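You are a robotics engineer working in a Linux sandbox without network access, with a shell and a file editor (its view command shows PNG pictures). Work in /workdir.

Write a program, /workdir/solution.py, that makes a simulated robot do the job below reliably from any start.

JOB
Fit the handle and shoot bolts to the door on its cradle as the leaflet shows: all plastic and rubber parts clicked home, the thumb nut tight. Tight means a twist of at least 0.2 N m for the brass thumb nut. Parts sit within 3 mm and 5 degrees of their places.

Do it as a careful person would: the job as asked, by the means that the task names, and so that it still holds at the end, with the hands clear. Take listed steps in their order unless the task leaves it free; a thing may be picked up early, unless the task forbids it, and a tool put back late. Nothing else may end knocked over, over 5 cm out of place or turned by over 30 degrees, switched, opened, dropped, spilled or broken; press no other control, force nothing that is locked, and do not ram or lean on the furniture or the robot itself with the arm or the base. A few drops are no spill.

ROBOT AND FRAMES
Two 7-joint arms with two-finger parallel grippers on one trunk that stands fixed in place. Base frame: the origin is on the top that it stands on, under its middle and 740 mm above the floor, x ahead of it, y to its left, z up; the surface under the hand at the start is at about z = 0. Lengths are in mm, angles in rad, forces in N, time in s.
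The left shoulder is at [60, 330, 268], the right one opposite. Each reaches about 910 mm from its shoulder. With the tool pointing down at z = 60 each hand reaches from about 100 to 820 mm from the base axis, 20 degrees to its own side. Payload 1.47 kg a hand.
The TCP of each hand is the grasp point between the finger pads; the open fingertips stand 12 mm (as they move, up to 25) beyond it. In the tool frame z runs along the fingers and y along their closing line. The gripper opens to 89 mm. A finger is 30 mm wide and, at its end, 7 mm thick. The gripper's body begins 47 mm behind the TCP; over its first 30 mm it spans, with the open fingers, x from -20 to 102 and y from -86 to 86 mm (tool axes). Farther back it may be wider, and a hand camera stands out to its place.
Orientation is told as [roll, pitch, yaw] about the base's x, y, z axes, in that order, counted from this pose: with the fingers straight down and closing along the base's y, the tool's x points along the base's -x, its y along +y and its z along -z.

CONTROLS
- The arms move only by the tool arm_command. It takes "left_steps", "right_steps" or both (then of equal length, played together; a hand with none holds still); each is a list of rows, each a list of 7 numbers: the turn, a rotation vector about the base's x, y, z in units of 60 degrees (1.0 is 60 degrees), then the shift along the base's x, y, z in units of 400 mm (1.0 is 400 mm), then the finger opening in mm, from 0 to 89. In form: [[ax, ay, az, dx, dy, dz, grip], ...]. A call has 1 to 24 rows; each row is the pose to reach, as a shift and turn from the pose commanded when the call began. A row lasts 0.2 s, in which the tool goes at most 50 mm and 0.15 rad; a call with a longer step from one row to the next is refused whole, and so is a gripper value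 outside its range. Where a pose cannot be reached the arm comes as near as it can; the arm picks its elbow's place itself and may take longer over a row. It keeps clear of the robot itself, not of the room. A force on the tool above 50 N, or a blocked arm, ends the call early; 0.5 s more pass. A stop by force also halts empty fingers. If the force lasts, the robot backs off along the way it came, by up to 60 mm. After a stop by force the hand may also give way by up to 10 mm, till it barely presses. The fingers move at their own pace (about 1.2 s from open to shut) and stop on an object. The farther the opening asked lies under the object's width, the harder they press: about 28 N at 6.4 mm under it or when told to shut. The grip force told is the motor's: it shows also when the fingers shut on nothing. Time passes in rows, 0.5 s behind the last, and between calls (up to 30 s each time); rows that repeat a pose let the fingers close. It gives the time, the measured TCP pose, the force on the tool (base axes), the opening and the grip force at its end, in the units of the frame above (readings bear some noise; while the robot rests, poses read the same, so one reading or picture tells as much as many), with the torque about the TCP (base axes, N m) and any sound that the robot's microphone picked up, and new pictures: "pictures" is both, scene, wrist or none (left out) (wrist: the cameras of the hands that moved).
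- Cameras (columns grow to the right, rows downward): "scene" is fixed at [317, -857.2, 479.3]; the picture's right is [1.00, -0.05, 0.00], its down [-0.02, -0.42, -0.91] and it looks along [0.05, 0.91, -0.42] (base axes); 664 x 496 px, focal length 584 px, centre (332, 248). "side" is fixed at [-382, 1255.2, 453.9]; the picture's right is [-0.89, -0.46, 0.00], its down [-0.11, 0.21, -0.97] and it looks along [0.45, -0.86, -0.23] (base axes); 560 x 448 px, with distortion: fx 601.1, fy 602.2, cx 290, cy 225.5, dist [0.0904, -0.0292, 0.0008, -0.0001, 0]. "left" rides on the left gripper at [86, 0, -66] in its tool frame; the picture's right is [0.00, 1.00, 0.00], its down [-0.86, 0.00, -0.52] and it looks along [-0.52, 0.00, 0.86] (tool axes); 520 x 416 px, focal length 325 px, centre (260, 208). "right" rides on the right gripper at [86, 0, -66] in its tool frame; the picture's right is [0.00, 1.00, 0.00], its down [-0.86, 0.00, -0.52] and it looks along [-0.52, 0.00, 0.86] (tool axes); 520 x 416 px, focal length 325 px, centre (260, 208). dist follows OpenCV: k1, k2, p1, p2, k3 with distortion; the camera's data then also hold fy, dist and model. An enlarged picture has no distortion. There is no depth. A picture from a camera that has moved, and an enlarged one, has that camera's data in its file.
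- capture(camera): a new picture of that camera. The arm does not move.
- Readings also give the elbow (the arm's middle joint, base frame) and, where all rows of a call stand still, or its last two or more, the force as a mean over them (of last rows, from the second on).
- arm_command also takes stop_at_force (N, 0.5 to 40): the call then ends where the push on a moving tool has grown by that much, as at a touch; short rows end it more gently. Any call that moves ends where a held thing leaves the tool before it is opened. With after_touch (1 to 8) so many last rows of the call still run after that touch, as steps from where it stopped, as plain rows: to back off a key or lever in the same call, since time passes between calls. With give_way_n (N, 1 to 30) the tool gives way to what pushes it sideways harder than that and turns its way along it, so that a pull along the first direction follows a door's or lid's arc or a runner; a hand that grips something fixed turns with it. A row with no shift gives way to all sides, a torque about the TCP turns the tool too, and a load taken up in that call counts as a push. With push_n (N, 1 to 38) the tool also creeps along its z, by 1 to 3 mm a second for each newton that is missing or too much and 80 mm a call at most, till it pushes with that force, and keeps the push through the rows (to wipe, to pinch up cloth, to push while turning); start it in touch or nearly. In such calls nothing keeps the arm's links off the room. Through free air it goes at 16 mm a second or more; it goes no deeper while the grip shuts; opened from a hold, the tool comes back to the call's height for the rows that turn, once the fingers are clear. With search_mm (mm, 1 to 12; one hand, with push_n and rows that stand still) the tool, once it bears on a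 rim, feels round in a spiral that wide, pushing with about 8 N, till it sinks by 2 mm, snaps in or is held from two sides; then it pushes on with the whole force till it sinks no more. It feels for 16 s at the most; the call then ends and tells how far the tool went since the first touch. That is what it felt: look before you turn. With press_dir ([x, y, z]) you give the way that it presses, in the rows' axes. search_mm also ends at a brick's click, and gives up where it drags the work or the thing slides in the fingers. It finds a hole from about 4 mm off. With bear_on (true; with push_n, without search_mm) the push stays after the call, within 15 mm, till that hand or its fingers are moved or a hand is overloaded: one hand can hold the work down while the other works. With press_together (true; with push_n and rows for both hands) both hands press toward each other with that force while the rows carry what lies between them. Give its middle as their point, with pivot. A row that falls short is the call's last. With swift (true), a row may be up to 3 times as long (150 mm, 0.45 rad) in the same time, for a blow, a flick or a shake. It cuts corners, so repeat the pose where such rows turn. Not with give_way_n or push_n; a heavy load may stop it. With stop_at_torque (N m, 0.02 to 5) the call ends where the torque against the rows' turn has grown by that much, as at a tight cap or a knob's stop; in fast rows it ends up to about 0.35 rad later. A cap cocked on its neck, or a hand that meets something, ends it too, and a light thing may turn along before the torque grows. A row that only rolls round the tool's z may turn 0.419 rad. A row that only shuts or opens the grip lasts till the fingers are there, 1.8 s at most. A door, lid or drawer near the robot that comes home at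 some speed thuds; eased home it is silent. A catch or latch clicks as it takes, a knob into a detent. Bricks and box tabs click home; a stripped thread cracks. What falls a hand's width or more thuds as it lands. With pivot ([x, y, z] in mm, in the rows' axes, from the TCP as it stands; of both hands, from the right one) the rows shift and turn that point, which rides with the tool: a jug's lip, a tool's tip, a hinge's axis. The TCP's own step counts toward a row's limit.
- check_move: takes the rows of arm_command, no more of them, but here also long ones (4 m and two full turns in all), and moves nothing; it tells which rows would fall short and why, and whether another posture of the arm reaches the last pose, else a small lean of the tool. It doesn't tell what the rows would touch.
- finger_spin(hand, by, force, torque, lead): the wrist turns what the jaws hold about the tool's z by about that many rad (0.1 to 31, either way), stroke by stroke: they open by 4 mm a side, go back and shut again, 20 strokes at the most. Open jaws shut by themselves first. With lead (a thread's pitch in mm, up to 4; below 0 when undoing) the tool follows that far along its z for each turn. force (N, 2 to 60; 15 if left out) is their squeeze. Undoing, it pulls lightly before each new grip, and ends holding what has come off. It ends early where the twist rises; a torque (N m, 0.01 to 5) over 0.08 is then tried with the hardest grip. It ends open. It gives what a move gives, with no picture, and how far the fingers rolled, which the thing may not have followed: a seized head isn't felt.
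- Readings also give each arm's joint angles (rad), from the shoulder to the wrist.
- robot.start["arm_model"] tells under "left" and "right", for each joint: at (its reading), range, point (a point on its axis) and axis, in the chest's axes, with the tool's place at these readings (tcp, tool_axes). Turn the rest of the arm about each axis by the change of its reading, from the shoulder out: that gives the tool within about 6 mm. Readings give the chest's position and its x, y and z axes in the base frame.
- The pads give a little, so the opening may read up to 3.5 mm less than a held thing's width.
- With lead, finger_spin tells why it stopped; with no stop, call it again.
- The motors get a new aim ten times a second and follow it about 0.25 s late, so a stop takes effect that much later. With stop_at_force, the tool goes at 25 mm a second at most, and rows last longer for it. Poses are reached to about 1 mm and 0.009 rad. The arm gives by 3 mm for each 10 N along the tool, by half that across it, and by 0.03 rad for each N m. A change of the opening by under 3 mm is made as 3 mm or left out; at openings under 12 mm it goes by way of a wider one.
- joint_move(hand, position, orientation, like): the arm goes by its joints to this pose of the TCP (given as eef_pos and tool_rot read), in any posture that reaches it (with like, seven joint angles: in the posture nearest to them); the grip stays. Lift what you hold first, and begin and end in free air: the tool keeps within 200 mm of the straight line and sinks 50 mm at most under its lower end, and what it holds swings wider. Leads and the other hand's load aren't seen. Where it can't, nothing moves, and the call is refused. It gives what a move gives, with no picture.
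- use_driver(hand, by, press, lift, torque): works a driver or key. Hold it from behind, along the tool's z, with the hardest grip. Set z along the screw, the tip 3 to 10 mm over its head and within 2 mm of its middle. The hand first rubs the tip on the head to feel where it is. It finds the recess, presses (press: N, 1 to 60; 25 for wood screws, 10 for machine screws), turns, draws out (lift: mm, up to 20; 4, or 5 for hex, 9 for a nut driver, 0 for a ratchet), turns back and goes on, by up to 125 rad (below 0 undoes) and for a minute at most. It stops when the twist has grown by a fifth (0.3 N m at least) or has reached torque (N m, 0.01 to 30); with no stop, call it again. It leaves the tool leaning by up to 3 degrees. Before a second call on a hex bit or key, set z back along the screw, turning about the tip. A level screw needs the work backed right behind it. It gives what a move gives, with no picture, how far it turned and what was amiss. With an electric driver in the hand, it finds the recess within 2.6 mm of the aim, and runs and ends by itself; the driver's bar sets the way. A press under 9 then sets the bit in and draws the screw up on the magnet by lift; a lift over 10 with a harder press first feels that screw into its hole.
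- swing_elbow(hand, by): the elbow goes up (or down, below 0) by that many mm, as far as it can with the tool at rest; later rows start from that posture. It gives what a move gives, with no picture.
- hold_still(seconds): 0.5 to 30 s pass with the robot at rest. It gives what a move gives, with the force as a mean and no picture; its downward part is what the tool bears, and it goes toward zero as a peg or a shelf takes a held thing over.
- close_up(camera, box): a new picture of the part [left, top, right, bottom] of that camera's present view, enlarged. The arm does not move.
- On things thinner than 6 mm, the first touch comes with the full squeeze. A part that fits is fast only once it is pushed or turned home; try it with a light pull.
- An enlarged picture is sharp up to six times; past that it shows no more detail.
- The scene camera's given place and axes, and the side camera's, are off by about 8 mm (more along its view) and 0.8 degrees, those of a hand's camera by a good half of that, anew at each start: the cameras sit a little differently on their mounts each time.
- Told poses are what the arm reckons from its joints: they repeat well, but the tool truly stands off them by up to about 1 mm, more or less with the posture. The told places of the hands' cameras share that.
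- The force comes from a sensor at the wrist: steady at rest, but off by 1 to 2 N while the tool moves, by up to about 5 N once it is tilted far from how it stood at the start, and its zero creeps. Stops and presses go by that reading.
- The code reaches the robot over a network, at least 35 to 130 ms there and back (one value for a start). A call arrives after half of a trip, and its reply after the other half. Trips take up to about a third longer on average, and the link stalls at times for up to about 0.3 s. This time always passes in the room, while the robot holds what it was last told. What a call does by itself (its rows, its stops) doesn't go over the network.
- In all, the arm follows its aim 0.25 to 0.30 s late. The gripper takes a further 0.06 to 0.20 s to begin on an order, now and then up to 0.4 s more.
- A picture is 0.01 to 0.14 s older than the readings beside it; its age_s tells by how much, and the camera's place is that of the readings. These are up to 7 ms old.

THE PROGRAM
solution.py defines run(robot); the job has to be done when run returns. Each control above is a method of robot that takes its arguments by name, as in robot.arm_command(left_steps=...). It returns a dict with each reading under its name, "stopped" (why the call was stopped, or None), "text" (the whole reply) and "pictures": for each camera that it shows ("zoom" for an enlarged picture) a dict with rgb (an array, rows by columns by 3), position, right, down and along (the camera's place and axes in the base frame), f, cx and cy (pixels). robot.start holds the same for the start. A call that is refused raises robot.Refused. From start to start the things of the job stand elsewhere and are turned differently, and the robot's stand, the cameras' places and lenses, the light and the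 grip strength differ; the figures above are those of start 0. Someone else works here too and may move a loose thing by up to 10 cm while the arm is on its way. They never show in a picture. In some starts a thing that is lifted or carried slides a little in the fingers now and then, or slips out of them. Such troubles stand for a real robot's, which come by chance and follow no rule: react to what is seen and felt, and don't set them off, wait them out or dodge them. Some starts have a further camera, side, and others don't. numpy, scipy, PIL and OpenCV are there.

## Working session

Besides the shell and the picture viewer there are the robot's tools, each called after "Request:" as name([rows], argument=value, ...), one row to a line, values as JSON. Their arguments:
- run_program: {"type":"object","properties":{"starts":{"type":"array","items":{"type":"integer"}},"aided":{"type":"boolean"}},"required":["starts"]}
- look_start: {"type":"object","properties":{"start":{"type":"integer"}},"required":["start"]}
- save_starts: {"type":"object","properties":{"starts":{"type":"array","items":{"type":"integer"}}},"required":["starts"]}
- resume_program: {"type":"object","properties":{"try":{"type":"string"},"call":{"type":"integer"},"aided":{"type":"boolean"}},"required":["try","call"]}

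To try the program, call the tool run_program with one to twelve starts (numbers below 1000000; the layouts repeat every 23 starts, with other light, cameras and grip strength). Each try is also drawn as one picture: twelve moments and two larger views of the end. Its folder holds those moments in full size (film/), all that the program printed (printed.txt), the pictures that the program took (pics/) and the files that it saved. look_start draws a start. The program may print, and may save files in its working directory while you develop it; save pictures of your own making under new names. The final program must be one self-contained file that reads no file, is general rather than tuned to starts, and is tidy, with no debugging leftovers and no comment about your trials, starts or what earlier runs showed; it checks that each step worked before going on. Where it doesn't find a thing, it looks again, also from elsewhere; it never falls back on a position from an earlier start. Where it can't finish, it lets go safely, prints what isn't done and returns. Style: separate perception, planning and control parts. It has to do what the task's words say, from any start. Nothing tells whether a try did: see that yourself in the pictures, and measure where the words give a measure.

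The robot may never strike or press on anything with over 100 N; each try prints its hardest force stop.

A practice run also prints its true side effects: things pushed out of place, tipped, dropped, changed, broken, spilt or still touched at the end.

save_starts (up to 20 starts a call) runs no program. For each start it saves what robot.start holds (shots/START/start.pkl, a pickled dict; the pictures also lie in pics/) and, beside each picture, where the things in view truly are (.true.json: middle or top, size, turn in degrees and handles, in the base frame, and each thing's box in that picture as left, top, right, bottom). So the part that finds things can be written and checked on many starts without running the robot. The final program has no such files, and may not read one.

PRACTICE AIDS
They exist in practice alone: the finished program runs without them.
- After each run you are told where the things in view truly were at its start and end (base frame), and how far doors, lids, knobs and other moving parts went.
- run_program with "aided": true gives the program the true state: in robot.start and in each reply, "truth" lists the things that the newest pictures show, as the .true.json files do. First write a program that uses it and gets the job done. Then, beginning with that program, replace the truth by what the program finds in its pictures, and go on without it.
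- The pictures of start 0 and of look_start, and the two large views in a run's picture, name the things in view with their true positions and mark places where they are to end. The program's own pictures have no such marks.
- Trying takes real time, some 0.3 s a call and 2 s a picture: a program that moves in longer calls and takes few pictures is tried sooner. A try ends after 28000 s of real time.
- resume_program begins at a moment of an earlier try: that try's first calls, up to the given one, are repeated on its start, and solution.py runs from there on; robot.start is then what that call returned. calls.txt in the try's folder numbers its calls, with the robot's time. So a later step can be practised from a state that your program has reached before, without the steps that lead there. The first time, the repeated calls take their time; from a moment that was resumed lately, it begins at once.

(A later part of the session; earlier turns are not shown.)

```bash
cd /workdir && ls -la . src dev && cat src/10_geometry.py src/20_shapes.py
```

```text
.:
total 44
drwxr-xr-x  8 agent agent 4096 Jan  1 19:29 .
drwxr-xr-x 22 root  root  4096 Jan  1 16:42 ..
drwxr-xr-x  2 agent agent 4096 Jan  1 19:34 dev
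drwxr-xr-x  2 agent agent 4096 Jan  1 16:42 pics
drwxr-xr-x  9 agent agent 4096 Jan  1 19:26 runs
drwxr-xr-x 22 agent agent 4096 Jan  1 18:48 shots
-rw-r--r--  1 agent agent 5746 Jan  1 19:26 solution.py
drwxr-xr-x  2 agent agent 4096 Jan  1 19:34 src
drwxr-xr-x  3 agent agent 4096 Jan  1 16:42 start0

dev:
total 72
drwxr-xr-x 2 agent agent 4096 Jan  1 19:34 .
drwxr-xr-x 8 agent agent 4096 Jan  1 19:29 ..
-rw-r--r-- 1 agent agent  457 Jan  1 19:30 corr0.pkl
-rw-r--r-- 1 agent agent  238 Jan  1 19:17 dump.py
-rw-r--r-- 1 agent agent  995 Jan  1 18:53 e1.py
-rw-r--r-- 1 agent agent 1766 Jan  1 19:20 e2.py
-rw-r--r-- 1 agent agent 2002 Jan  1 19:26 e3.py
-rw-r--r-- 1 agent agent 3984 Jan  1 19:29 lib.py
-rw-r--r-- 1 agent agent 1141 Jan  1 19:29 m1.py
-rw-r--r-- 1 agent agent 1848 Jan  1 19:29 m2.py
-rw-r--r-- 1 agent agent 1833 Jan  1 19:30 m3.py
-rw-r--r-- 1 agent agent 4885 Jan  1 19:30 m4.py
-rw-r--r-- 1 agent agent 3015 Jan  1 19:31 m5.py
-rw-r--r-- 1 agent agent  879 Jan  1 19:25 sheet.py
-rw-r--r-- 1 agent agent  851 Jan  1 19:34 t1.py
-rw-r--r-- 1 agent agent  970 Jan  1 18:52 truth.py
-rw-r--r-- 1 agent agent 3744 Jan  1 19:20 xlib.py

src:
total 40
drwxr-xr-x 2 agent agent 4096 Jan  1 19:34 .
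drwxr-xr-x 8 agent agent 4096 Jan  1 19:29 ..
-rw-r--r-- 1 agent agent 8549 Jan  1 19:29 10_geometry.py
-rw-r--r-- 1 agent agent 7088 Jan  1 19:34 20_shapes.py
-rw-r--r-- 1 agent agent 6555 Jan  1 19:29 30_fit.py
-rw-r--r-- 1 agent agent 3297 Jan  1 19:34 40_kinematics.py
"""Fits a handle and shoot bolts to a door on its cradle, in the order of the leaflet.

Parts of this file: geometry, shapes of the things, perception, planning, control, the job.
Lengths are in mm, angles in rad; poses are 4x4 matrices in the base frame.
"""
import itertools
from collections import namedtuple

import cv2
import numpy as np
from scipy.spatial.transform import Rotation

# ======================================================================================
# Geometry
# ======================================================================================

PI = np.pi
X, Y, Z = np.eye(3)
TOOL_DOWN = np.diag([-1.0, 1.0, -1.0])


def unit(v):
    v = np.asarray(v, float)
    return v / np.maximum(np.linalg.norm(v, axis=-1, keepdims=True), 1e-9)


def turn(vector):
    """Rotation matrix of a rotation vector."""
    return cv2.Rodrigues(np.asarray(vector, float))[0]


def turn_vector(matrix):
    return Rotation.from_matrix(matrix).as_rotvec()


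def pose(rotation=None, position=None):
    T = np.eye(4)
    if rotation is not None:
        T[:3, :3] = rotation
    if position is not None:
        T[:3, 3] = position
    return T


def at(x=0.0, y=0.0, z=0.0, yaw=0.0):
    return pose(turn(yaw * Z), (x, y, z))


def inverse(T):
    return pose(T[:3, :3].T, -T[:3, :3].T @ T[:3, 3])


def apply(T, points):
    return np.asarray(points, float) @ T[:3, :3].T + T[:3, 3]


def shifted(T, shift):
    return pose(T[:3, :3], T[:3, 3] + shift)


def moved(T, step):
    """T turned about its own origin by step[:3] and shifted by step[3:], in base axes."""
    return pose(turn(step[:3]) @ T[:3, :3], T[:3, 3] + step[3:])


def difference(A, B):
    """The step that takes pose B to pose A."""
    return np.r_[turn_vector(A[:3, :3] @ B[:3, :3].T), A[:3, 3] - B[:3, 3]]


def distance(A, B):
    return float(np.linalg.norm(A[:3, 3] - B[:3, 3]))


def angle(a, b):
    return float(np.arccos(np.clip(unit(a) @ unit(b), -1, 1)))


def align(a, b):
    """The smallest rotation that takes direction a to direction b."""
    axis = np.cross(a, b)
    if np.linalg.norm(axis) < 1e-6:
        axis = np.cross(a, X if abs(unit(a)[0]) < 0.9 else Y)
    return turn(unit(axis) * angle(a, b))


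def yaw_of(T):
    return float(np.arctan2(T[1, 0], T[0, 0]))


def wrap(a, period=2 * PI):
    return (a + period / 2) % period - period / 2


class Solids:
    """A set of convex bodies, each given by its planes as rows (normal, offset)."""

    def __init__(self, bodies=()):
        self.bodies = list(bodies)
        self.planes = np.vstack(self.bodies) if self.bodies else np.zeros((0, 4))
        self.starts = np.cumsum([0] + [len(b) for b in self.bodies[:-1]])

    def __add__(self, other):
        return Solids(self.bodies + other.bodies)

    def placed(self, T):
        normals = self.planes[:, :3] @ T[:3, :3].T
        planes = np.c_[normals, self.planes[:, 3] + normals @ T[:3, 3]]
        return Solids(np.split(planes, self.starts[1:]) if self.bodies else ())

    def gaps(self, points):
        """How far each point lies outside each body (below 0 inside)."""
        heights = points @ self.planes[:, :3].T - self.planes[:, 3]
        return np.maximum.reduceat(heights, self.starts, axis=1)

    def near(self, centre, radius):
        if not self.bodies:
            return self
        return Solids(itertools.compress(self.bodies, self.gaps(np.array([centre]))[0] < radius))

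    def clearance(self, points):
        return self.gaps(points).min(axis=1) if self.bodies else np.full(len(points), 1e3)

    def hide(self, points, eye, margin=0.0):
        """Which points cannot be seen from the eye; the margin swells the bodies."""
        if not self.bodies or not len(points):
            return np.zeros(len(points), bool)
        room = self.planes[:, 3] + margin - points @ self.planes[:, :3].T
        rate = (eye - points) @ self.planes[:, :3].T
        rate[np.abs(rate) < 1e-9] = 1e-9
        crossing = room / rate
        enter = np.maximum.reduceat(np.where(rate < 0, crossing, 0.0), self.starts, axis=1)
        leave = np.minimum.reduceat(np.where(rate > 0, crossing, 1.0), self.starts, axis=1)
        return (np.maximum(enter, 0) < np.minimum(leave, 1)).any(axis=1)


class Shape:
    """A thing's convex bodies, and points along the edges that it shows in a picture."""

    def __init__(self, spacing=2.0):
        self.spacing = spacing
        self.points, self.tangents = np.zeros((0, 3)), np.zeros((0, 3))
        self.walls = np.zeros((0, 5))  # points on axes of round walls, with radius and flare
        self.solids = Solids()

    def _add(self, points, tangents):
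        self.points = np.vstack([self.points, points])
        self.tangents = np.vstack([self.tangents, tangents])
        return self

    def _fractions(self, length):
        count = max(2, int(round(length / self.spacing)))
        return (np.arange(count) + 0.5) / count

    def line(self, a, b):
        a, b = np.array(a, float), np.array(b, float)
        s = self._fractions(np.linalg.norm(b - a))
        return self._add(a + s[:, None] * (b - a), np.tile(unit(b - a), (len(s), 1)))

    def outline(self, polygon, z):
        for a, b in zip(polygon, polygon[1:] + polygon[:1]):
            self.line((*a, z), (*b, z))
        return self

    def circle(self, r, z, x=0.0, y=0.0):
        a = 2 * PI * self._fractions(max(2 * PI * r, 12 * self.spacing))
        return self._add(np.c_[x + r * np.cos(a), y + r * np.sin(a), z + 0 * a],
                         np.c_[-np.sin(a), np.cos(a), 0 * a])

    def prism(self, polygon, z0, z1, edges="top foot sides"):
        """A convex polygon, anticlockwise, raised from z0 to z1."""
        corners = np.array(polygon, float)
        normals = unit((np.roll(corners, -1, axis=0) - corners)[:, ::-1] * (1, -1))
        sides = np.c_[normals, np.zeros(len(corners)), (normals * corners).sum(axis=1)]
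        self.solids += Solids([np.vstack([sides, (0, 0, 1, z1), (0, 0, -1, -z0)])])
        if "top" in edges:
            self.outline(polygon, z1)
        if "foot" in edges:
            self.outline(polygon, z0)
        if "sides" in edges:
            for corner in polygon:
                self.line((*corner, z0), (*corner, z1))
        return self

    def box(self, x0, x1, y0, y1, z0, z1, edges="top foot sides"):
        return self.prism(rectangle(x0, x1, y0, y1), z0, z1, edges)

    def cone(self, r0, z0, r1, z1, x=0.0, y=0.0, edges="top foot sides", facets=20):
        flare = (r1 - r0) / (z1 - z0)
        a = 2 * PI * np.arange(facets) / facets
        sides = np.c_[np.cos(a), np.sin(a), -flare + 0 * a,
                      r0 * np.cos(PI / facets) - flare * z0 + x * np.cos(a) + y * np.sin(a)]
        sides /= np.hypot(1, flare)
        self.solids += Solids([np.vstack([sides, (0, 0, 1, z1), (0, 0, -1, -z0)])])
        if "top" in edges:
            self.circle(r1, z1, x, y)
        if "foot" in edges:
            self.circle(r0, z0, x, y)
        if "sides" in edges:
            s = self._fractions(2 * (z1 - z0))
            self.walls = np.vstack([self.walls, np.c_[x + 0 * s, y + 0 * s, z0 + s * (z1 - z0),
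                                                      r0 + s * (r1 - r0), flare + 0 * s]])
        return self

    def cylinder(self, r, z0, z1, x=0.0, y=0.0, edges="top foot sides", facets=20):
        return self.cone(r, z0, r, z1, x, y, edges, facets)

    def join(self, other, T):
        """Adds a shape without round walls at pose T."""
        self.solids += other.solids.placed(T)
        return self._add(apply(T, other.points), other.tangents @ T[:3, :3].T)

    def edges(self, eye):
        """Edge points and tangents, with the contours of round walls as seen from the eye."""
        points, tangents = [self.points], [self.tangents]
        axis, radius, flare = self.walls[:, :3], self.walls[:, 3], self.walls[:, 4]
        sight = eye - axis
        cosine = (radius + flare * sight[:, 2]) / np.maximum(np.hypot(sight[:, 0], sight[:, 1]), 1e-6)
        shown = np.abs(cosine) < 1
        for side in (-1, 1):
            a = np.arctan2(sight[:, 1], sight[:, 0]) + side * np.arccos(np.clip(cosine, -1, 1))
            outward = np.c_[np.cos(a), np.sin(a), 0 * a]
            points.append((axis + radius[:, None] * outward)[shown])
            tangents.append(unit(Z + flare[:, None] * outward)[shown])
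        return np.vstack(points), np.vstack(tangents)


def rectangle(x0, x1, y0, y1):
    (x0, x1), (y0, y1) = sorted((x0, x1)), sorted((y0, y1))
    return [(x0, y0), (x1, y0), (x1, y1), (x0, y1)]


# ======================================================================================
# Shapes of the things
# ======================================================================================
# The cradle, the door and the kit board have x across the bench and z = 0 at their feet.
# A part has z = 0 at the face on which it is seated, with z up as it is fitted.

SPINDLE_X = -15.0
CRADLE_FLOOR, CRADLE_TOP, BOARD_TOP = 12.0, 52.0, 14.0
BOSS_TOP = 18.2
GUIDE_BOSSES = [(SPINDLE_X - 20 * side, side * y) for side in (-1, 1) for y in (70, 140)]
BUFFER_BOSSES = [(46, -150), (46, 150)]
GUIDE_STANDS = [(-30, 54), (-90, 54), (-90, 0), (-90, -54)]
BUFFER_STANDS = [(-30, 0), (-30, -54)]
WASHER_PEG = (90, 54)


def cradle_shape():
    def tab(thickness, low, high):
        wedge = Shape(3.0).prism([(0, 0), (thickness, 0), (thickness, high), (0, low)], -9, 9)
        return Shape().join(wedge, pose(np.c_[X, Z, -Y]))

    corner, nest = tab(6.7, 5, 10), tab(5.7, 5.7, 10)
    s = Shape(5.0).box(-74.8, 74.8, -199.7, 199.7, 0, CRADLE_FLOOR, "top")
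    for k in (-1, 1):
        s.box(-74.8, 74.8, 160 * k, 194.8 * k, CRADLE_FLOOR, CRADLE_TOP)
        for j in (-1, 1):
            s.cylinder(6.6, CRADLE_FLOOR, 13.2, 57 * j, 75 * k, "top", 8)
            s.cylinder(5.5, 13.2, 17.5, 57 * j, 75 * k, "", 6)
            s.join(corner, at(65.6 * j, 169.7 * k, CRADLE_TOP, (j - 1) * PI / 2))
            s.join(corner, at(56 * j, 180.6 * k, CRADLE_TOP, k * PI / 2))
        for y in (0, -62):
            s.join(nest, at(SPINDLE_X + 9.4 * k, y, CRADLE_FLOOR, (k - 1) * PI / 2))
    s.join(nest, at(SPINDLE_X, 12.3, CRADLE_FLOOR, PI / 2))
    s.join(nest, at(SPINDLE_X, -80.3, CRADLE_FLOOR, -PI / 2))
    s.spacing = 2.0
    return s.outline(rectangle(52.6, 65.8, -28, 28), CRADLE_FLOOR + 0.1)


def door_shape():
    s = Shape(6.0).box(-65, 65, -180, 180, 0, 2, "foot")
    for k in (-1, 1):
        notch = SPINDLE_X - 20 * k
        s.box(65 * k, 63.3 * k, -180, 180, 0, 26, "").line((65 * k, -180, 26), (65 * k, 180, 26))
        for x0, x1, top in ((-65, notch - 7, 26), (notch - 7, notch + 7, BOSS_TOP), (notch + 7, 65, 26)):
            s.box(x0, x1, 180 * k, 178.3 * k, 0, top, "").line((x0, 180 * k, top), (x1, 180 * k, top))
        for j in (-1, 1):
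            s.line((notch + 7 * j, 179.3 * k, BOSS_TOP), (notch + 7 * j, 179.3 * k, 26))
            s.line((65 * j, 180 * k, 0), (65 * j, 180 * k, 26))
        s.box(65, 73, 78 * k, 122 * k, 0, 10, "")
    s.spacing = 3.0
    for x, y in GUIDE_BOSSES:
        s.box(x - 21, x + 21, y - 8, y + 8, 2, BOSS_TOP, "top sides")
        s.circle(2.55, BOSS_TOP, x - 13, y).circle(2.55, BOSS_TOP, x + 13, y)
    for x, y in BUFFER_BOSSES:
        s.box(x - 9, x + 9, y - 9, y + 9, 2, 12, "top sides").circle(3.5, 12, x, y)
    for y in (-100, -35, 35, 100):
        s.circle(2, 2.2, 47, y)
    s.box(SPINDLE_X - 20, SPINDLE_X + 20, -20, 20, 2, 6, "top")
    s.spacing = 1.5
    return s.circle(9, 6, SPINDLE_X, 0)


def board_shape():
    s = Shape(6.0).box(-120, 120, -80, 80, 0, BOARD_TOP, "top")
    s.spacing = 1.2
    for x, y in GUIDE_STANDS:
        s.circle(2.8, BOARD_TOP, x - 13, y).circle(2.8, BOARD_TOP, x + 13, y)
    for x, y in BUFFER_STANDS:
        s.circle(3.7, BOARD_TOP, x, y)
    s.circle(9.2, BOARD_TOP, 30, 54)
    return s.cylinder(6, BOARD_TOP, 21, *WASHER_PEG, "", 8).cylinder(2.6, 21, 31, *WASHER_PEG, "", 8)


def handle_shape():
    s = Shape(2.0).box(-11.9, 79.8, -8.9, 8.9, 0, 9.5).cylinder(8, 9.5, 37, edges="sides")
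    s.spacing = 1.3
    s.cylinder(17.1, 37, 39.7, edges="top").cylinder(6, 39.7, 52, edges="foot sides")
    s.box(-4, 4, -4, 4, 52, 68, "top sides").cylinder(3, 68, 85, edges="sides")
    return s.cone(3, 85, 2, 86, edges="top")


def bush_shape():
    s = Shape(1.0).cylinder(13, 0.3, 7.7).circle(6.25, 7.7)
    return s.cylinder(9, -5, 0.3, edges="foot sides").circle(6.25, -5)


def crank_shape():
    plate = [(-27, -7), (-10, -13), (10, -13), (27, -7), (27, 7), (10, 13), (-10, 13), (-27, 7)]
    s = Shape(1.2).prism(plate, 0, 4).box(-9, 9, -9, 9, 4, 16)
    s.outline(rectangle(-4.25, 4.25, -4.25, 4.25), 16).outline(rectangle(-4.25, 4.25, -4.25, 4.25), 0)
    for x in (-20, 20):
        s.cylinder(3, 4, 15.5, x, 0, "sides", 12).cone(3, 15.5, 2, 16.5, x, 0, "top sides", 12)
    return s


def bolt_shape():
    s = Shape(3.0).prism([(-7, -6), (188, -6), (196, -3), (196, 3), (188, 6), (-7, 6)], 0, 3.8)
    s.spacing = 0.6
    return s.circle(3.35, 3.8).circle(3.35, 0)


def clip_shape():
    return Shape(0.7).cylinder(7, 0, 9.8).cone(7, 9.8, 4.5, 11.6, edges="").circle(3, 0)


def guide_shape():
    s = Shape(1.0).box(-18.8, 18.8, -6.8, 6.8, 4.5, 12.8, "top sides")
    s.line((-7, -6.8, 4.5), (7, -6.8, 4.5)).line((-7, 6.8, 4.5), (7, 6.8, 4.5))
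    for k in (-1, 1):
        s.box(6.9 * k, 19 * k, -7, 7, 0, 4.5, "foot sides")
        s.cylinder(2.5, -6, 0, 13 * k, 0, "sides", 12).cone(1.5, -7, 2.5, -6, 13 * k, 0, "foot sides", 12)
    return s


def washer_shape():
    return Shape(0.8).cylinder(11, 0.3, 2.7).circle(3.4, 2.7).circle(3.4, 0.3)


def nut_shape():
    return Shape(1.0).cylinder(12.4, 3.3, 12.6).circle(3.25, 12.6).cylinder(7, 0, 3.3, edges="").circle(3.25, 0)


def buffer_shape():
    s = Shape(0.8).cylinder(7.95, 0, 15).cone(7.95, 15, 5.95, 17, edges="top sides")
    return s.cylinder(3.5, -5.7, 0, edges="sides").cone(2.55, -7, 3.5, -5.7, edges="foot sides")


def fingertip(gap):
    """How far the fingertips stand beyond the TCP at this opening."""
    return np.sqrt(55.0 ** 2 - (gap / 2 - 9) ** 2) - 29.3


def finger_boxes(gap):
    """Fingers and their links as boxes in the tool frame, each with a spacing for probe points."""
    tip, boxes = fingertip(gap), []
    for k in (-1, 1):
        for half_width, y0, y1, z0, z1, spacing in ((13, 0, 7, -3, 0, 3.3), (15, 0, 7, -3, -1.1, 4),
                                                    (16, 0, 7, -14, -3, 4), (16, 0, 7, -39, -14, 8),
                                                    (8, 7, 13.5, -40, -9, 7), (15, 2, 19, -66, -39, 12),
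                                                    (7, 19, 35, -70, -47, 14), (7, 35, 51, -84, -60, 14)):
            sides = sorted((k * (gap / 2 + y0), k * (gap / 2 + y1)))
            boxes.append((-half_width, half_width, *sides, tip + z0, tip + z1, spacing))
    return boxes


HAND_BOXES = [(-21, 31, -50, 50, -80, -47, 11), (-37, 37, -50, 50, -160, -80, 18),
              (-52, -37, -17, 17, -122, -80, 17), (73, 95, -13, 13, -92, -65, 13),
              (95, 110, -13, 13, -98, -76, 13), (37, 73, -5, 5, -122, -92, 18),
              (-45, 45, -50, 50, -290, -160, 30)]


def box_probes(boxes):
    grids = []
    for *limits, spacing in boxes:
        axes = [np.linspace(low, high, int(np.ceil((high - low) / spacing)) + 1)
                for low, high in zip(limits[::2], limits[1::2])]
        grids.append(np.stack(np.meshgrid(*axes), axis=-1).reshape(-1, 3))
    return np.vstack(grids)


def finger_solids(gap):
    s = Shape()
    for *limits, _ in finger_boxes(gap):
        s.box(*limits, edges="")
    return s.solids
```

```bash
cd /workdir && cat src/30_fit.py src/40_kinematics.py dev/xlib.py dev/lib.py dev/truth.py dev/sheet.py
```

```text
# ======================================================================================
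# Perception
# ======================================================================================

class View:
    """A picture with its camera's pose, and the bodies of the hand that stand in its way."""

    def __init__(self, picture, correction=None, blockers=None):
        axes = np.c_[picture["right"], picture["down"], picture["along"]]
        self.told = pose(Rotation.from_matrix(axes).as_matrix(), picture["position"])
        self.pose = self.told if correction is None else self.told @ correction
        self.f, self.centre = picture["f"], np.array([picture["cx"], picture["cy"]]) - 0.5
        self.rgb = picture["rgb"]
        self.size = np.array(self.rgb.shape[1::-1])
        self.blockers = blockers or Solids()
        self._blurred = {}

    @property
    def eye(self):
        return self.pose[:3, 3]

    def project(self, points):
        local = (points - self.eye) @ self.pose[:3, :3]
        return self.centre + self.f * local[..., :2] / np.maximum(local[..., 2:], 1e-3)

    def rays(self, pixels):
        flat = (np.atleast_2d(pixels) - self.centre) / self.f
        return unit(np.c_[flat, np.ones(len(flat))] @ self.pose[:3, :3].T)

    def on_level(self, pixels, z):
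        rays = self.rays(pixels)
        return self.eye + rays * (z - self.eye[2]) / np.minimum(rays[:, 2:], -0.05)

    def covers(self, points, border=3):
        pixels = self.project(points)
        return ((pixels > border) & (pixels < self.size - 1 - border)).all(axis=-1)

    def pixel_size(self, point):
        return max(float((point - self.eye) @ self.pose[:3, 2]), 1.0) / self.f

    def colours(self, points, blur=0.8):
        """The colours at these points in space, from a picture smoothed over so many pixels."""
        level = int(np.clip(round(2 * np.log2(blur / 0.8)), 0, 7))
        if level not in self._blurred:
            self._blurred[level] = cv2.GaussianBlur(self.rgb.astype(np.float32), (0, 0), 0.8 * 2 ** (level / 2))
        pixels = self.project(points).astype(np.float32).reshape(len(points), -1, 2)
        values = cv2.remap(self._blurred[level], pixels, None, cv2.INTER_LINEAR, borderMode=cv2.BORDER_REPLICATE)
        return values.reshape(*points.shape[:-1], 3)


Fit = namedtuple("Fit", "pose score seen")
Fit.__doc__ = "A pose, the share of the edges in sight that the pictures confirm, and their count."


def edges_in_sight(shape, T, view, others=None):
    """Edge points of a shape at pose T that a view should show, with their tangents."""
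    eye = apply(inverse(T), view.eye)
    points, tangents = shape.edges(eye)
    shown = ~shape.solids.hide(points, eye, -0.12)
    points, tangents = apply(T, points[shown]), tangents[shown] @ T[:3, :3].T
    shown = view.covers(points) & (np.abs((tangents * unit(points - view.eye)).sum(axis=1)) < 0.96)
    points, tangents = points[shown], tangents[shown]
    shown = ~view.blockers.hide(points, view.eye, 0.4)
    if others is not None:
        shown &= ~others.hide(points, view.eye, -0.2)
    return points[shown], tangents[shown]


def find_edges(view, points, tangents, reach):
    """Looks across each edge point, within a reach, for the likeliest step in colour.

    Returns the directions looked in, the offsets found and how clear each step is (0 to 1).
    """
    pixel = view.pixel_size(points.mean(axis=0))
    pitch = max(reach / 8, 0.6 * pixel)
    half = max(int(round(reach / pitch)), 2) + 2
    offsets = np.arange(-half, half + 1) * pitch
    across = unit(np.cross(tangents, points - view.eye))
    along = np.array([-1.0, 0.0, 1.0]) * max(1.3 * pixel, 0.3)
    grid = (points[:, None, None] + offsets[None, :, None, None] * across[:, None, None]
            + along[None, None, :, None] * tangents[:, None, None])
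    blur = max(0.8, 0.8 * pitch / pixel)
    colours = view.colours(grid, blur)
    profile = colours.mean(axis=2)
    slope = np.linalg.norm(profile[:, 2:] - profile[:, :-2], axis=2) / (2 * pitch / pixel)
    drift = np.linalg.norm(colours[:, 1:-1, 2] - colours[:, 1:-1, 0], axis=2) / (2 * along[2] / pixel)
    slope = np.maximum(slope - drift, 0) * np.hypot(blur, 1.0) / (profile[:, 1:-1].mean(axis=2) + 50)
    peak = (slope[:, 1:-1] >= slope[:, :-2]) & (slope[:, 1:-1] > slope[:, 2:])
    clarity = slope[:, 1:-1] ** 2 / (slope[:, 1:-1] ** 2 + 0.045 ** 2)
    merit = peak * clarity * slope[:, 1:-1] ** 0.3 * np.exp(-(offsets[2:-2] / offsets[-3]) ** 2)
    rows, best = np.arange(len(points)), merit.argmax(axis=1)
    before, top, after = (slope[rows, best + k] for k in range(3))
    between = np.clip(0.5 * (before - after) / np.minimum(before - 2 * top + after, -1e-9), -0.5, 0.5)
    return across, offsets[2:-2][best] + between * pitch, (peak * clarity)[rows, best]


def fit(shape, T, views, slack, reaches=(3.0, 1.5, 0.8, 0.4), others=None, axes=None):
    """Moves a shape from pose T till its edges lie on those in the pictures.

    slack tells how far the pose may be off T: three turns, then three shifts, about and
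    along the given axes (those of the base frame if left out).
    """
    basis = np.kron(np.eye(2), np.eye(3) if axes is None else axes)
    prior = basis @ np.diag(1 / np.square(slack)) @ basis.T
    start, score, seen = T, 0.0, 0
    for reach in np.repeat(reaches, 2):
        found = []
        for view in views:
            points, tangents = edges_in_sight(shape, T, view, others)
            if len(points):
                floor = max(0.12, 0.6 * view.pixel_size(T[:3, 3]))
                found.append((points, *find_edges(view, points, tangents, reach), np.full(len(points), floor)))
        if sum(len(f[0]) for f in found) < 8:
            return Fit(T, 0.0, 0)
        points, across, offsets, clarity, floor = (np.concatenate(column) for column in zip(*found))
        jacobian = np.c_[np.cross(points - T[:3, 3], across), across]
        drift, step = difference(T, start), np.zeros(6)
        for share in (1.0, 0.6, 0.4, 0.3):
            scale = np.maximum(share * reach, floor)
            weights = clarity / (1 + ((offsets - jacobian @ step) / scale) ** 2) ** 2 / (2 * scale) ** 2
            step = np.linalg.solve(jacobian.T @ (weights[:, None] * jacobian) + prior,
                                   jacobian.T @ (weights * offsets) - prior @ drift)
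        T = moved(T, step)
        misses = (offsets - jacobian @ step) / np.maximum(2 * floor, 0.35)
        score, seen = float(np.mean(clarity * np.exp(-misses ** 2))), len(points)
    return Fit(T, score, seen)


# ======================================================================================
# Planning
# ======================================================================================

class Kinematics:
    """One arm's joints. Postures keep the elbow up: the third joint stays at zero."""

    SOLVED = [0, 1, 3, 4, 5, 6]

    def __init__(self, model, chest):
        self.zero = np.array(model["at"])
        self.limits = np.array(model["range"])
        self.points = apply(chest, model["point"])
        self.axes = unit(np.array(model["axis"]) @ chest[:3, :3].T)
        self.tool = chest @ pose(Rotation.from_matrix(np.array(model["tool_axes"]).T).as_matrix(), model["tcp"])
        self.shoulder = self.points[0]

    def chain(self, joints):
        """Tool poses, and the points and axes of the joints, for rows of joint angles."""
        joints = np.atleast_2d(joints)
        R, p = np.tile(np.eye(3), (len(joints), 1, 1)), np.zeros((len(joints), 3))
        points, axes = [], []
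        for point, axis, a in zip(self.points, self.axes, (joints - self.zero).T):
            points.append(R @ point + p)
            axes.append(R @ axis)
            K = np.cross(np.eye(3), axis)
            R = R @ (np.eye(3) + np.sin(a)[:, None, None] * K + (1 - np.cos(a))[:, None, None] * (K @ K))
            p = points[-1] - R @ point
        tools = np.tile(np.eye(4), (len(joints), 1, 1))
        tools[:, :3, :3], tools[:, :3, 3] = R @ self.tool[:3, :3], R @ self.tool[:3, 3] + p
        return tools, np.stack(points, axis=1), np.stack(axes, axis=1)

    def solve(self, targets):
        """Joint angles for tool poses, and how far each posture keeps from the arm's limits.

        That room is in rad; it is below zero where the pose is out of reach.
        """
        targets = np.reshape(targets, (-1, 4, 4))
        joints = np.tile([0.0, 0.0, 0.0, 2.0, 0.0, 1.2, 0.0], (len(targets), 1))
        wrist = targets[:, :3, 3] - 247 * targets[:, :3, 2] - self.shoulder
        joints[:, 0] = np.arctan2(wrist[:, 1], wrist[:, 0]) * np.sign(self.axes[0, 2])
        tools, _, axes = self.chain(joints)
        twist = Rotation.from_matrix(targets[:, :3, :3] @ tools[:, :3, :3].transpose(0, 2, 1)).as_quat()
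        joints[:, 6] = 2 * np.arctan2((twist[:, :3] * axes[:, 6]).sum(axis=1), twist[:, 3])
        for _ in range(16):
            tools, points, axes = self.chain(joints)
            error = np.c_[turn_vector(targets[:, :3, :3] @ tools[:, :3, :3].transpose(0, 2, 1)),
                          (targets[:, :3, 3] - tools[:, :3, 3]) / 300]
            if np.abs(error).max() < 1e-3:
                break
            J = np.concatenate([axes, np.cross(axes, tools[:, None, :3, 3] - points) / 300], axis=2)[:, self.SOLVED]
            step = np.linalg.solve(J @ J.transpose(0, 2, 1) + 1e-3 * np.eye(6), J @ error[..., None])[..., 0]
            joints[:, self.SOLVED] += step / np.maximum(np.abs(step).max(axis=1, keepdims=True) / 0.5, 1)
        joints[:, [0, 4, 6]] = wrap(joints[:, [0, 4, 6]])
        room = np.minimum(joints - self.limits[:, 0], self.limits[:, 1] - joints).min(axis=1)
        room = np.minimum.reduce([room, joints[:, 5] - 0.15, 2.93 - joints[:, 3], joints[:, 3] - 0.6])
        return joints, np.where(np.abs(error).max(axis=1) < 3e-3, room, -1.0)


import numpy as np, pickle, time, cv2
from scipy.spatial.transform import Rotation as Rot
from PIL import Image
R0=np.diag([-1.,1,-1])
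def rpy(r,p,y): return Rot.from_euler('xyz',[r,p,y]).as_matrix()@R0
def Rz(a): return Rot.from_rotvec([0,0,a]).as_matrix()
def Ry(a): return Rot.from_rotvec([0,a,0]).as_matrix()
def Rx(a): return Rot.from_rotvec([a,0,0]).as_matrix()
CAMP=np.array([86.,0,-66]); CAMD=np.array([-0.518,0,0.855])
class X:
    def __init__(s,robot):
        s.r=robot; s.last=robot.start; s.grip={h:s.last[h+'_finger_gap'] for h in('left','right')}; s.db={}
        s.grip={h:min(89,g) for h,g in s.grip.items()}
    def pose(s,h): return np.array(s.last[h+'_eef_pos']),rpy(*s.last[h+'_tool_rot'])
    def go(s,h,p=None,R=None,grip=None,v=45,w=0.14,hold=0,turn=None,**kw):
        if grip is not None: s.grip[h]=grip
        p0,Ra=s.pose(h)
        p=p0 if p is None else np.array(p,float); R=Ra if R is None else R
        rv=Rot.from_matrix(R@Ra.T).as_rotvec() if turn is None else np.array(turn); d=p-p0
        n=max(1,int(np.ceil(max(np.linalg.norm(d)/v,np.linalg.norm(rv)/w))))
        k=int(np.ceil(n/(24-hold))); n=int(np.ceil(n/k))
        for j in range(k):
            rows=[[*(rv*i/n/k/(np.pi/3)),*(d*i/n/k/400),s.grip[h]] for i in range(1,n+1)]
            rows+=[rows[-1]]*hold
            s.last=s.r.arm_command(**{h+'_steps':[[float(x) for x in r] for r in rows]},**kw)
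            if s.last['stopped']: print('stopped',s.last['stopped']); break
        q,Q=s.pose(h)
        e=np.linalg.norm(q-p); a=np.linalg.norm(Rot.from_matrix(R@Q.T).as_rotvec())
        if e>3 or a>0.03: print('MISS',h,p,q,a, s.last['text'][-300:])
        return s.last
    def view(s,h,tgt,dist,yaw,pitch=0.0,roll=0.0):
        R=Rz(yaw)@Ry(pitch)@Rx(roll)@R0
        c=np.array(tgt,float)-dist*(R@CAMD)
        s.go(h,c-R@CAMP,R)
    def shot(s,h,name,tgt=None,z=1):
        if z==1:
            r=s.r.capture(camera=h); p=r['pictures'][h]; s.cam=p
        else:
            r=s.r.capture(camera=h); p=r['pictures'][h]
            d=np.array(tgt)-p['position']; u=p['cx']+p['f']*(d@p['right'])/(d@p['along']); v=p['cy']+p['f']*(d@p['down'])/(d@p['along'])
            H,W=p['rgb'].shape[:2]; w,hh=W/z,H/z
            x=float(np.clip(u-w/2,0,W-w)); y=float(np.clip(v-hh/2,0,H-hh))
            p=s.r.close_up(camera=h,box=[x,y,x+w,y+hh])['pictures']['zoom']
        p=dict(p); p['pose']=s.pose(h); p['hand']=h
        s.db[name]=p
    def mosaic(s,h,name,z=3,rows=None):
        W,H=520,416; w,hh=W/z,H/z; rows=rows or z
        out=np.zeros((rows*H,z*W,3),np.uint8)
        for j in range(rows):
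            for i in range(z):
                p=s.r.close_up(camera=h,box=[i*w,j*hh,min(W,(i+1)*w),min(H,(j+1)*hh)])['pictures']['zoom']
                if i==0 and j==0: q=dict(p)
                out[j*H:(j+1)*H,i*W:(i+1)*W]=cv2.resize(p['rgb'],(W,H))
        q['rgb']=out; q['pose']=s.pose(h); q['hand']=h; s.db[name]=q
    def save(s): pickle.dump(s.db,open('db.pkl','wb'))
    def jm(s,h,p,R,like=None):
        e=Rot.from_matrix(R@R0.T).as_euler('xyz')
        kw={} if like is None else dict(like=[float(a) for a in like])
        try:
            t=s.last['time']
            s.last=s.r.joint_move(hand=h,position=[float(a) for a in p],orientation=[float(a) for a in e],**kw)
            print('jm',np.round(p),np.round(e,2),'dt %.1f'%(s.last['time']-t),s.last[h+'_joint angles'],np.round(s.pose(h)[0]-p,1),s.last['stopped'])
            return True
        except s.r.Refused as ex:
            print('jm refused',np.round(p),np.round(e,2),ex); return False
    def jview(s,h,tgt,dist,yaw,pitch=0.0,roll=0.0,up=0):
        R=Rz(yaw)@Ry(pitch)@Rx(roll)@R0
        c=np.array(tgt,float)-dist*(R@CAMD)
        return s.jm(h,c-R@CAMP,R)
import glob,pickle,sys,json
for _f in sorted(glob.glob('/workdir/src/*.py')): exec(compile(open(_f).read(),_f,'exec'))
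sys.path.insert(0,'/workdir/dev')
from sheet import load,sheet
np.set_printoptions(precision=2,suppress=True,linewidth=170)
def draw(view,items,scale=1,others=None):
    im=cv2.resize(view.rgb,None,fx=scale,fy=scale,interpolation=cv2.INTER_CUBIC).copy()
    for shape,T in items:
        P,t=edges_in_sight(shape,T,view,others)
        for u in view.project(P): cv2.circle(im,tuple(int(v) for v in ((u+.5)*scale-.5)*16),10,(0,255,0),-1,cv2.LINE_AA,4)
    return im
def tri(obs):
    A=np.zeros((3,3));b=np.zeros(3)
    for v,u in obs:
        d=v.rays(np.array(u,float))[0];M=np.eye(3)-np.outer(d,d);A+=M;b+=M@v.eye
    return np.linalg.solve(A,b)
def measure(build,dims,free,T,groups,slack,reaches=(2,1,.6,.4,.3),corr=None,others=None,perview=0,verbose=True):
    """fit dims+pose (+ per-hand camera corrections)"""
    dims=dict(dims); T0=T; hands=list(corr) if corr else []
    nv=len(groups); n=6+len(free)+6*len(hands)+(3*nv if perview else 0); off=np.zeros((nv,3))
    for reach in np.repeat(reaches,3):
        S=build(**dims); S2=[build(**{**dims,k:dims[k]+1e-4}) for k in free]
        J=[];r=[];w=[];fl=[]
        for iv,v in enumerate(groups):
            if corr and v.hand in corr: v.pose=v.told@corr[v.hand]
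            Tv=shifted(T,off[iv])
            eye=apply(inverse(Tv),v.eye); P,t=S.edges(eye)
            Pw=apply(Tv,P); tw=t@T[:3,:3].T
            ok=~S.solids.hide(P,eye,-.12)&v.covers(Pw)&~v.blockers.hide(Pw,v.eye,1)&(np.abs((tw*unit(Pw-v.eye)).sum(1))<.96)
            if others is not None: ok&=~others.hide(Pw,v.eye,-.2)
            if not ok.any(): continue
            a,o,c=find_edges(v,Pw[ok],tw[ok],reach)
            j=np.zeros((ok.sum(),n)); j[:,:6]=np.c_[np.cross(Pw[ok]-T[:3,3],a),a]
            for k,s2 in enumerate(S2):
                P2=s2.edges(eye)[0]
                if len(P2)==len(P): j[:,6+k]=(((P2-P)[ok]@T[:3,:3].T)*a).sum(1)/1e-4
            if corr and v.hand in corr:
                k=6+len(free)+6*hands.index(v.hand); R=v.pose[:3,:3]
                j[:,k:k+6]=-np.c_[np.cross(Pw[ok]-v.eye,a)@R,a@R]
            if perview: k=n-3*nv+3*iv; j[:,k:k+3]=a
            J.append(j);r.append(o);w.append(c);fl.append(np.full(len(o),max(.08,.5*v.pixel_size(T[:3,3]))))
        J=np.vstack(J);r=np.concatenate(r);c=np.concatenate(w);fl=np.concatenate(fl)
        pr=np.r_[1/np.square(slack),np.full(len(free),.3),np.tile([1e2]*3+[.01]*3,len(hands)),np.full(3*nv if perview else 0,1/(perview or 1)**2)]
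        dr=np.zeros(n); dr[:6]=difference(T,T0)
        if perview: dr[n-3*nv:]=off.ravel()
        st=np.zeros(n)
        for sh in (1,.6,.4,.3):
            sc=np.maximum(sh*reach,fl); W=c/(1+((r-J@st)/sc)**2)**2/(2*sc)**2
            st=np.linalg.solve(J.T@(W[:,None]*J)+np.diag(pr),J.T@(W*r)-pr*dr)
        T=moved(T,st[:6])
        for k,f in enumerate(free): dims[f]+=st[6+k]
        for i,h in enumerate(hands):
            k=6+len(free)+6*i; corr[h]=corr[h]@pose(turn(st[k:k+3]),st[k+3:k+6])
        if perview: off+=st[n-3*nv:].reshape(-1,3)
    res=r-J@st
    if verbose:
        print('pose',T[:3,3],np.degrees(turn_vector(T[:3,:3])),'score %.2f'%np.mean(c*np.exp(-(res/.35)**2)),'medres %.3f'%np.median(np.abs(res[c>.5])))
        print({k:round(float(dims[k]),2) for k in free})
        for h in hands: print(h,np.degrees(turn_vector(corr[h][:3,:3])),corr[h][:3,3])
        if perview: print('off',off.round(2).tolist())
    return T,dims,off
def views(db,prefix,corr=None):
    out=[]
    for k,p in db.items():
        if k.startswith(prefix) and k[len(prefix):].lstrip('_').replace('_','').lstrip('-').isdigit() or k==prefix:
            v=View(p,corr[p['hand']] if corr else None); v.hand=p['hand']; v.name=k; v.tool=pose(p['pose'][1],p['pose'][0]); v.p=p
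            b=Shape(50).box(-17,17,43,75,-50,13).box(-17,17,-75,-43,-50,13); v.blockers=b.solids.placed(v.tool); out.append(v)
    return out
import json,glob,pickle,numpy as np
def things(s):
    out={}
    for f in sorted(glob.glob(f'/workdir/shots/{s}/pics/*.true.json')):
        for t in json.load(open(f))['things']:
            out[(t['name'],tuple(t['centre']))]=t
    return list(out.values())
if __name__=='__main__':
    by={}
    for s in range(20):
        d=pickle.load(open(f'/workdir/shots/{s}/start.pkl','rb'))
        T=things(s)
        print(s,len(T),'L',d['left_eef_pos'],d['left_tool_rot'],'R',d['right_eef_pos'],d['right_tool_rot'],list(d['pictures']),d['pictures']['scene']['position'],d['pictures']['left']['f'],d['pictures']['left']['rgb'].shape, d['chest position'])
        for t in T: by.setdefault(t['name'],[]).append((s,t))
    for n,l in by.items():
        print(n,set(tuple(t['size']) for s,t in l), set(k for s,t in l for k in t))
        print('   ',' '.join(f"{s}:({t['centre'][0]:.0f},{t['centre'][1]:.0f},{t['centre'][2]:.0f} y{t['yaw']:.0f} t{t['tilt']})" for s,t in l))
import pickle,sys,cv2,numpy as np,glob
def load(n):
    return pickle.load(open(glob.glob('/workdir/runs/%03d_*'%int(n))[0]+'/db.pkl','rb'))
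def sheet(ims,names,cols=4,out='/tmp/a.png',size=(520,416),gain=1.0):
    rows=(len(ims)+cols-1)//cols; W,H=size
    S=np.zeros((rows*H,cols*W,3),np.uint8)
    for k,(im,n) in enumerate(zip(ims,names)):
        im=cv2.resize(np.clip(im*float(gain),0,255).astype(np.uint8),size,interpolation=cv2.INTER_AREA).copy(); cv2.putText(im,n,(4,16),0,0.55,(255,255,0),1,cv2.LINE_AA)
        S[k//cols*H:(k//cols+1)*H,k%cols*W:(k%cols+1)*W]=im
    cv2.imwrite(out,S[...,::-1])
if __name__=='__main__':
    db=load(sys.argv[1]); names=[k for p in sys.argv[2].split(',') for k in db if k.startswith(p)]
    sheet([db[k]['rgb'] for k in names],names,int(sys.argv[3]) if len(sys.argv)>3 else 4,sys.argv[4] if len(sys.argv)>4 else '/tmp/a.png',gain=1.3)
```

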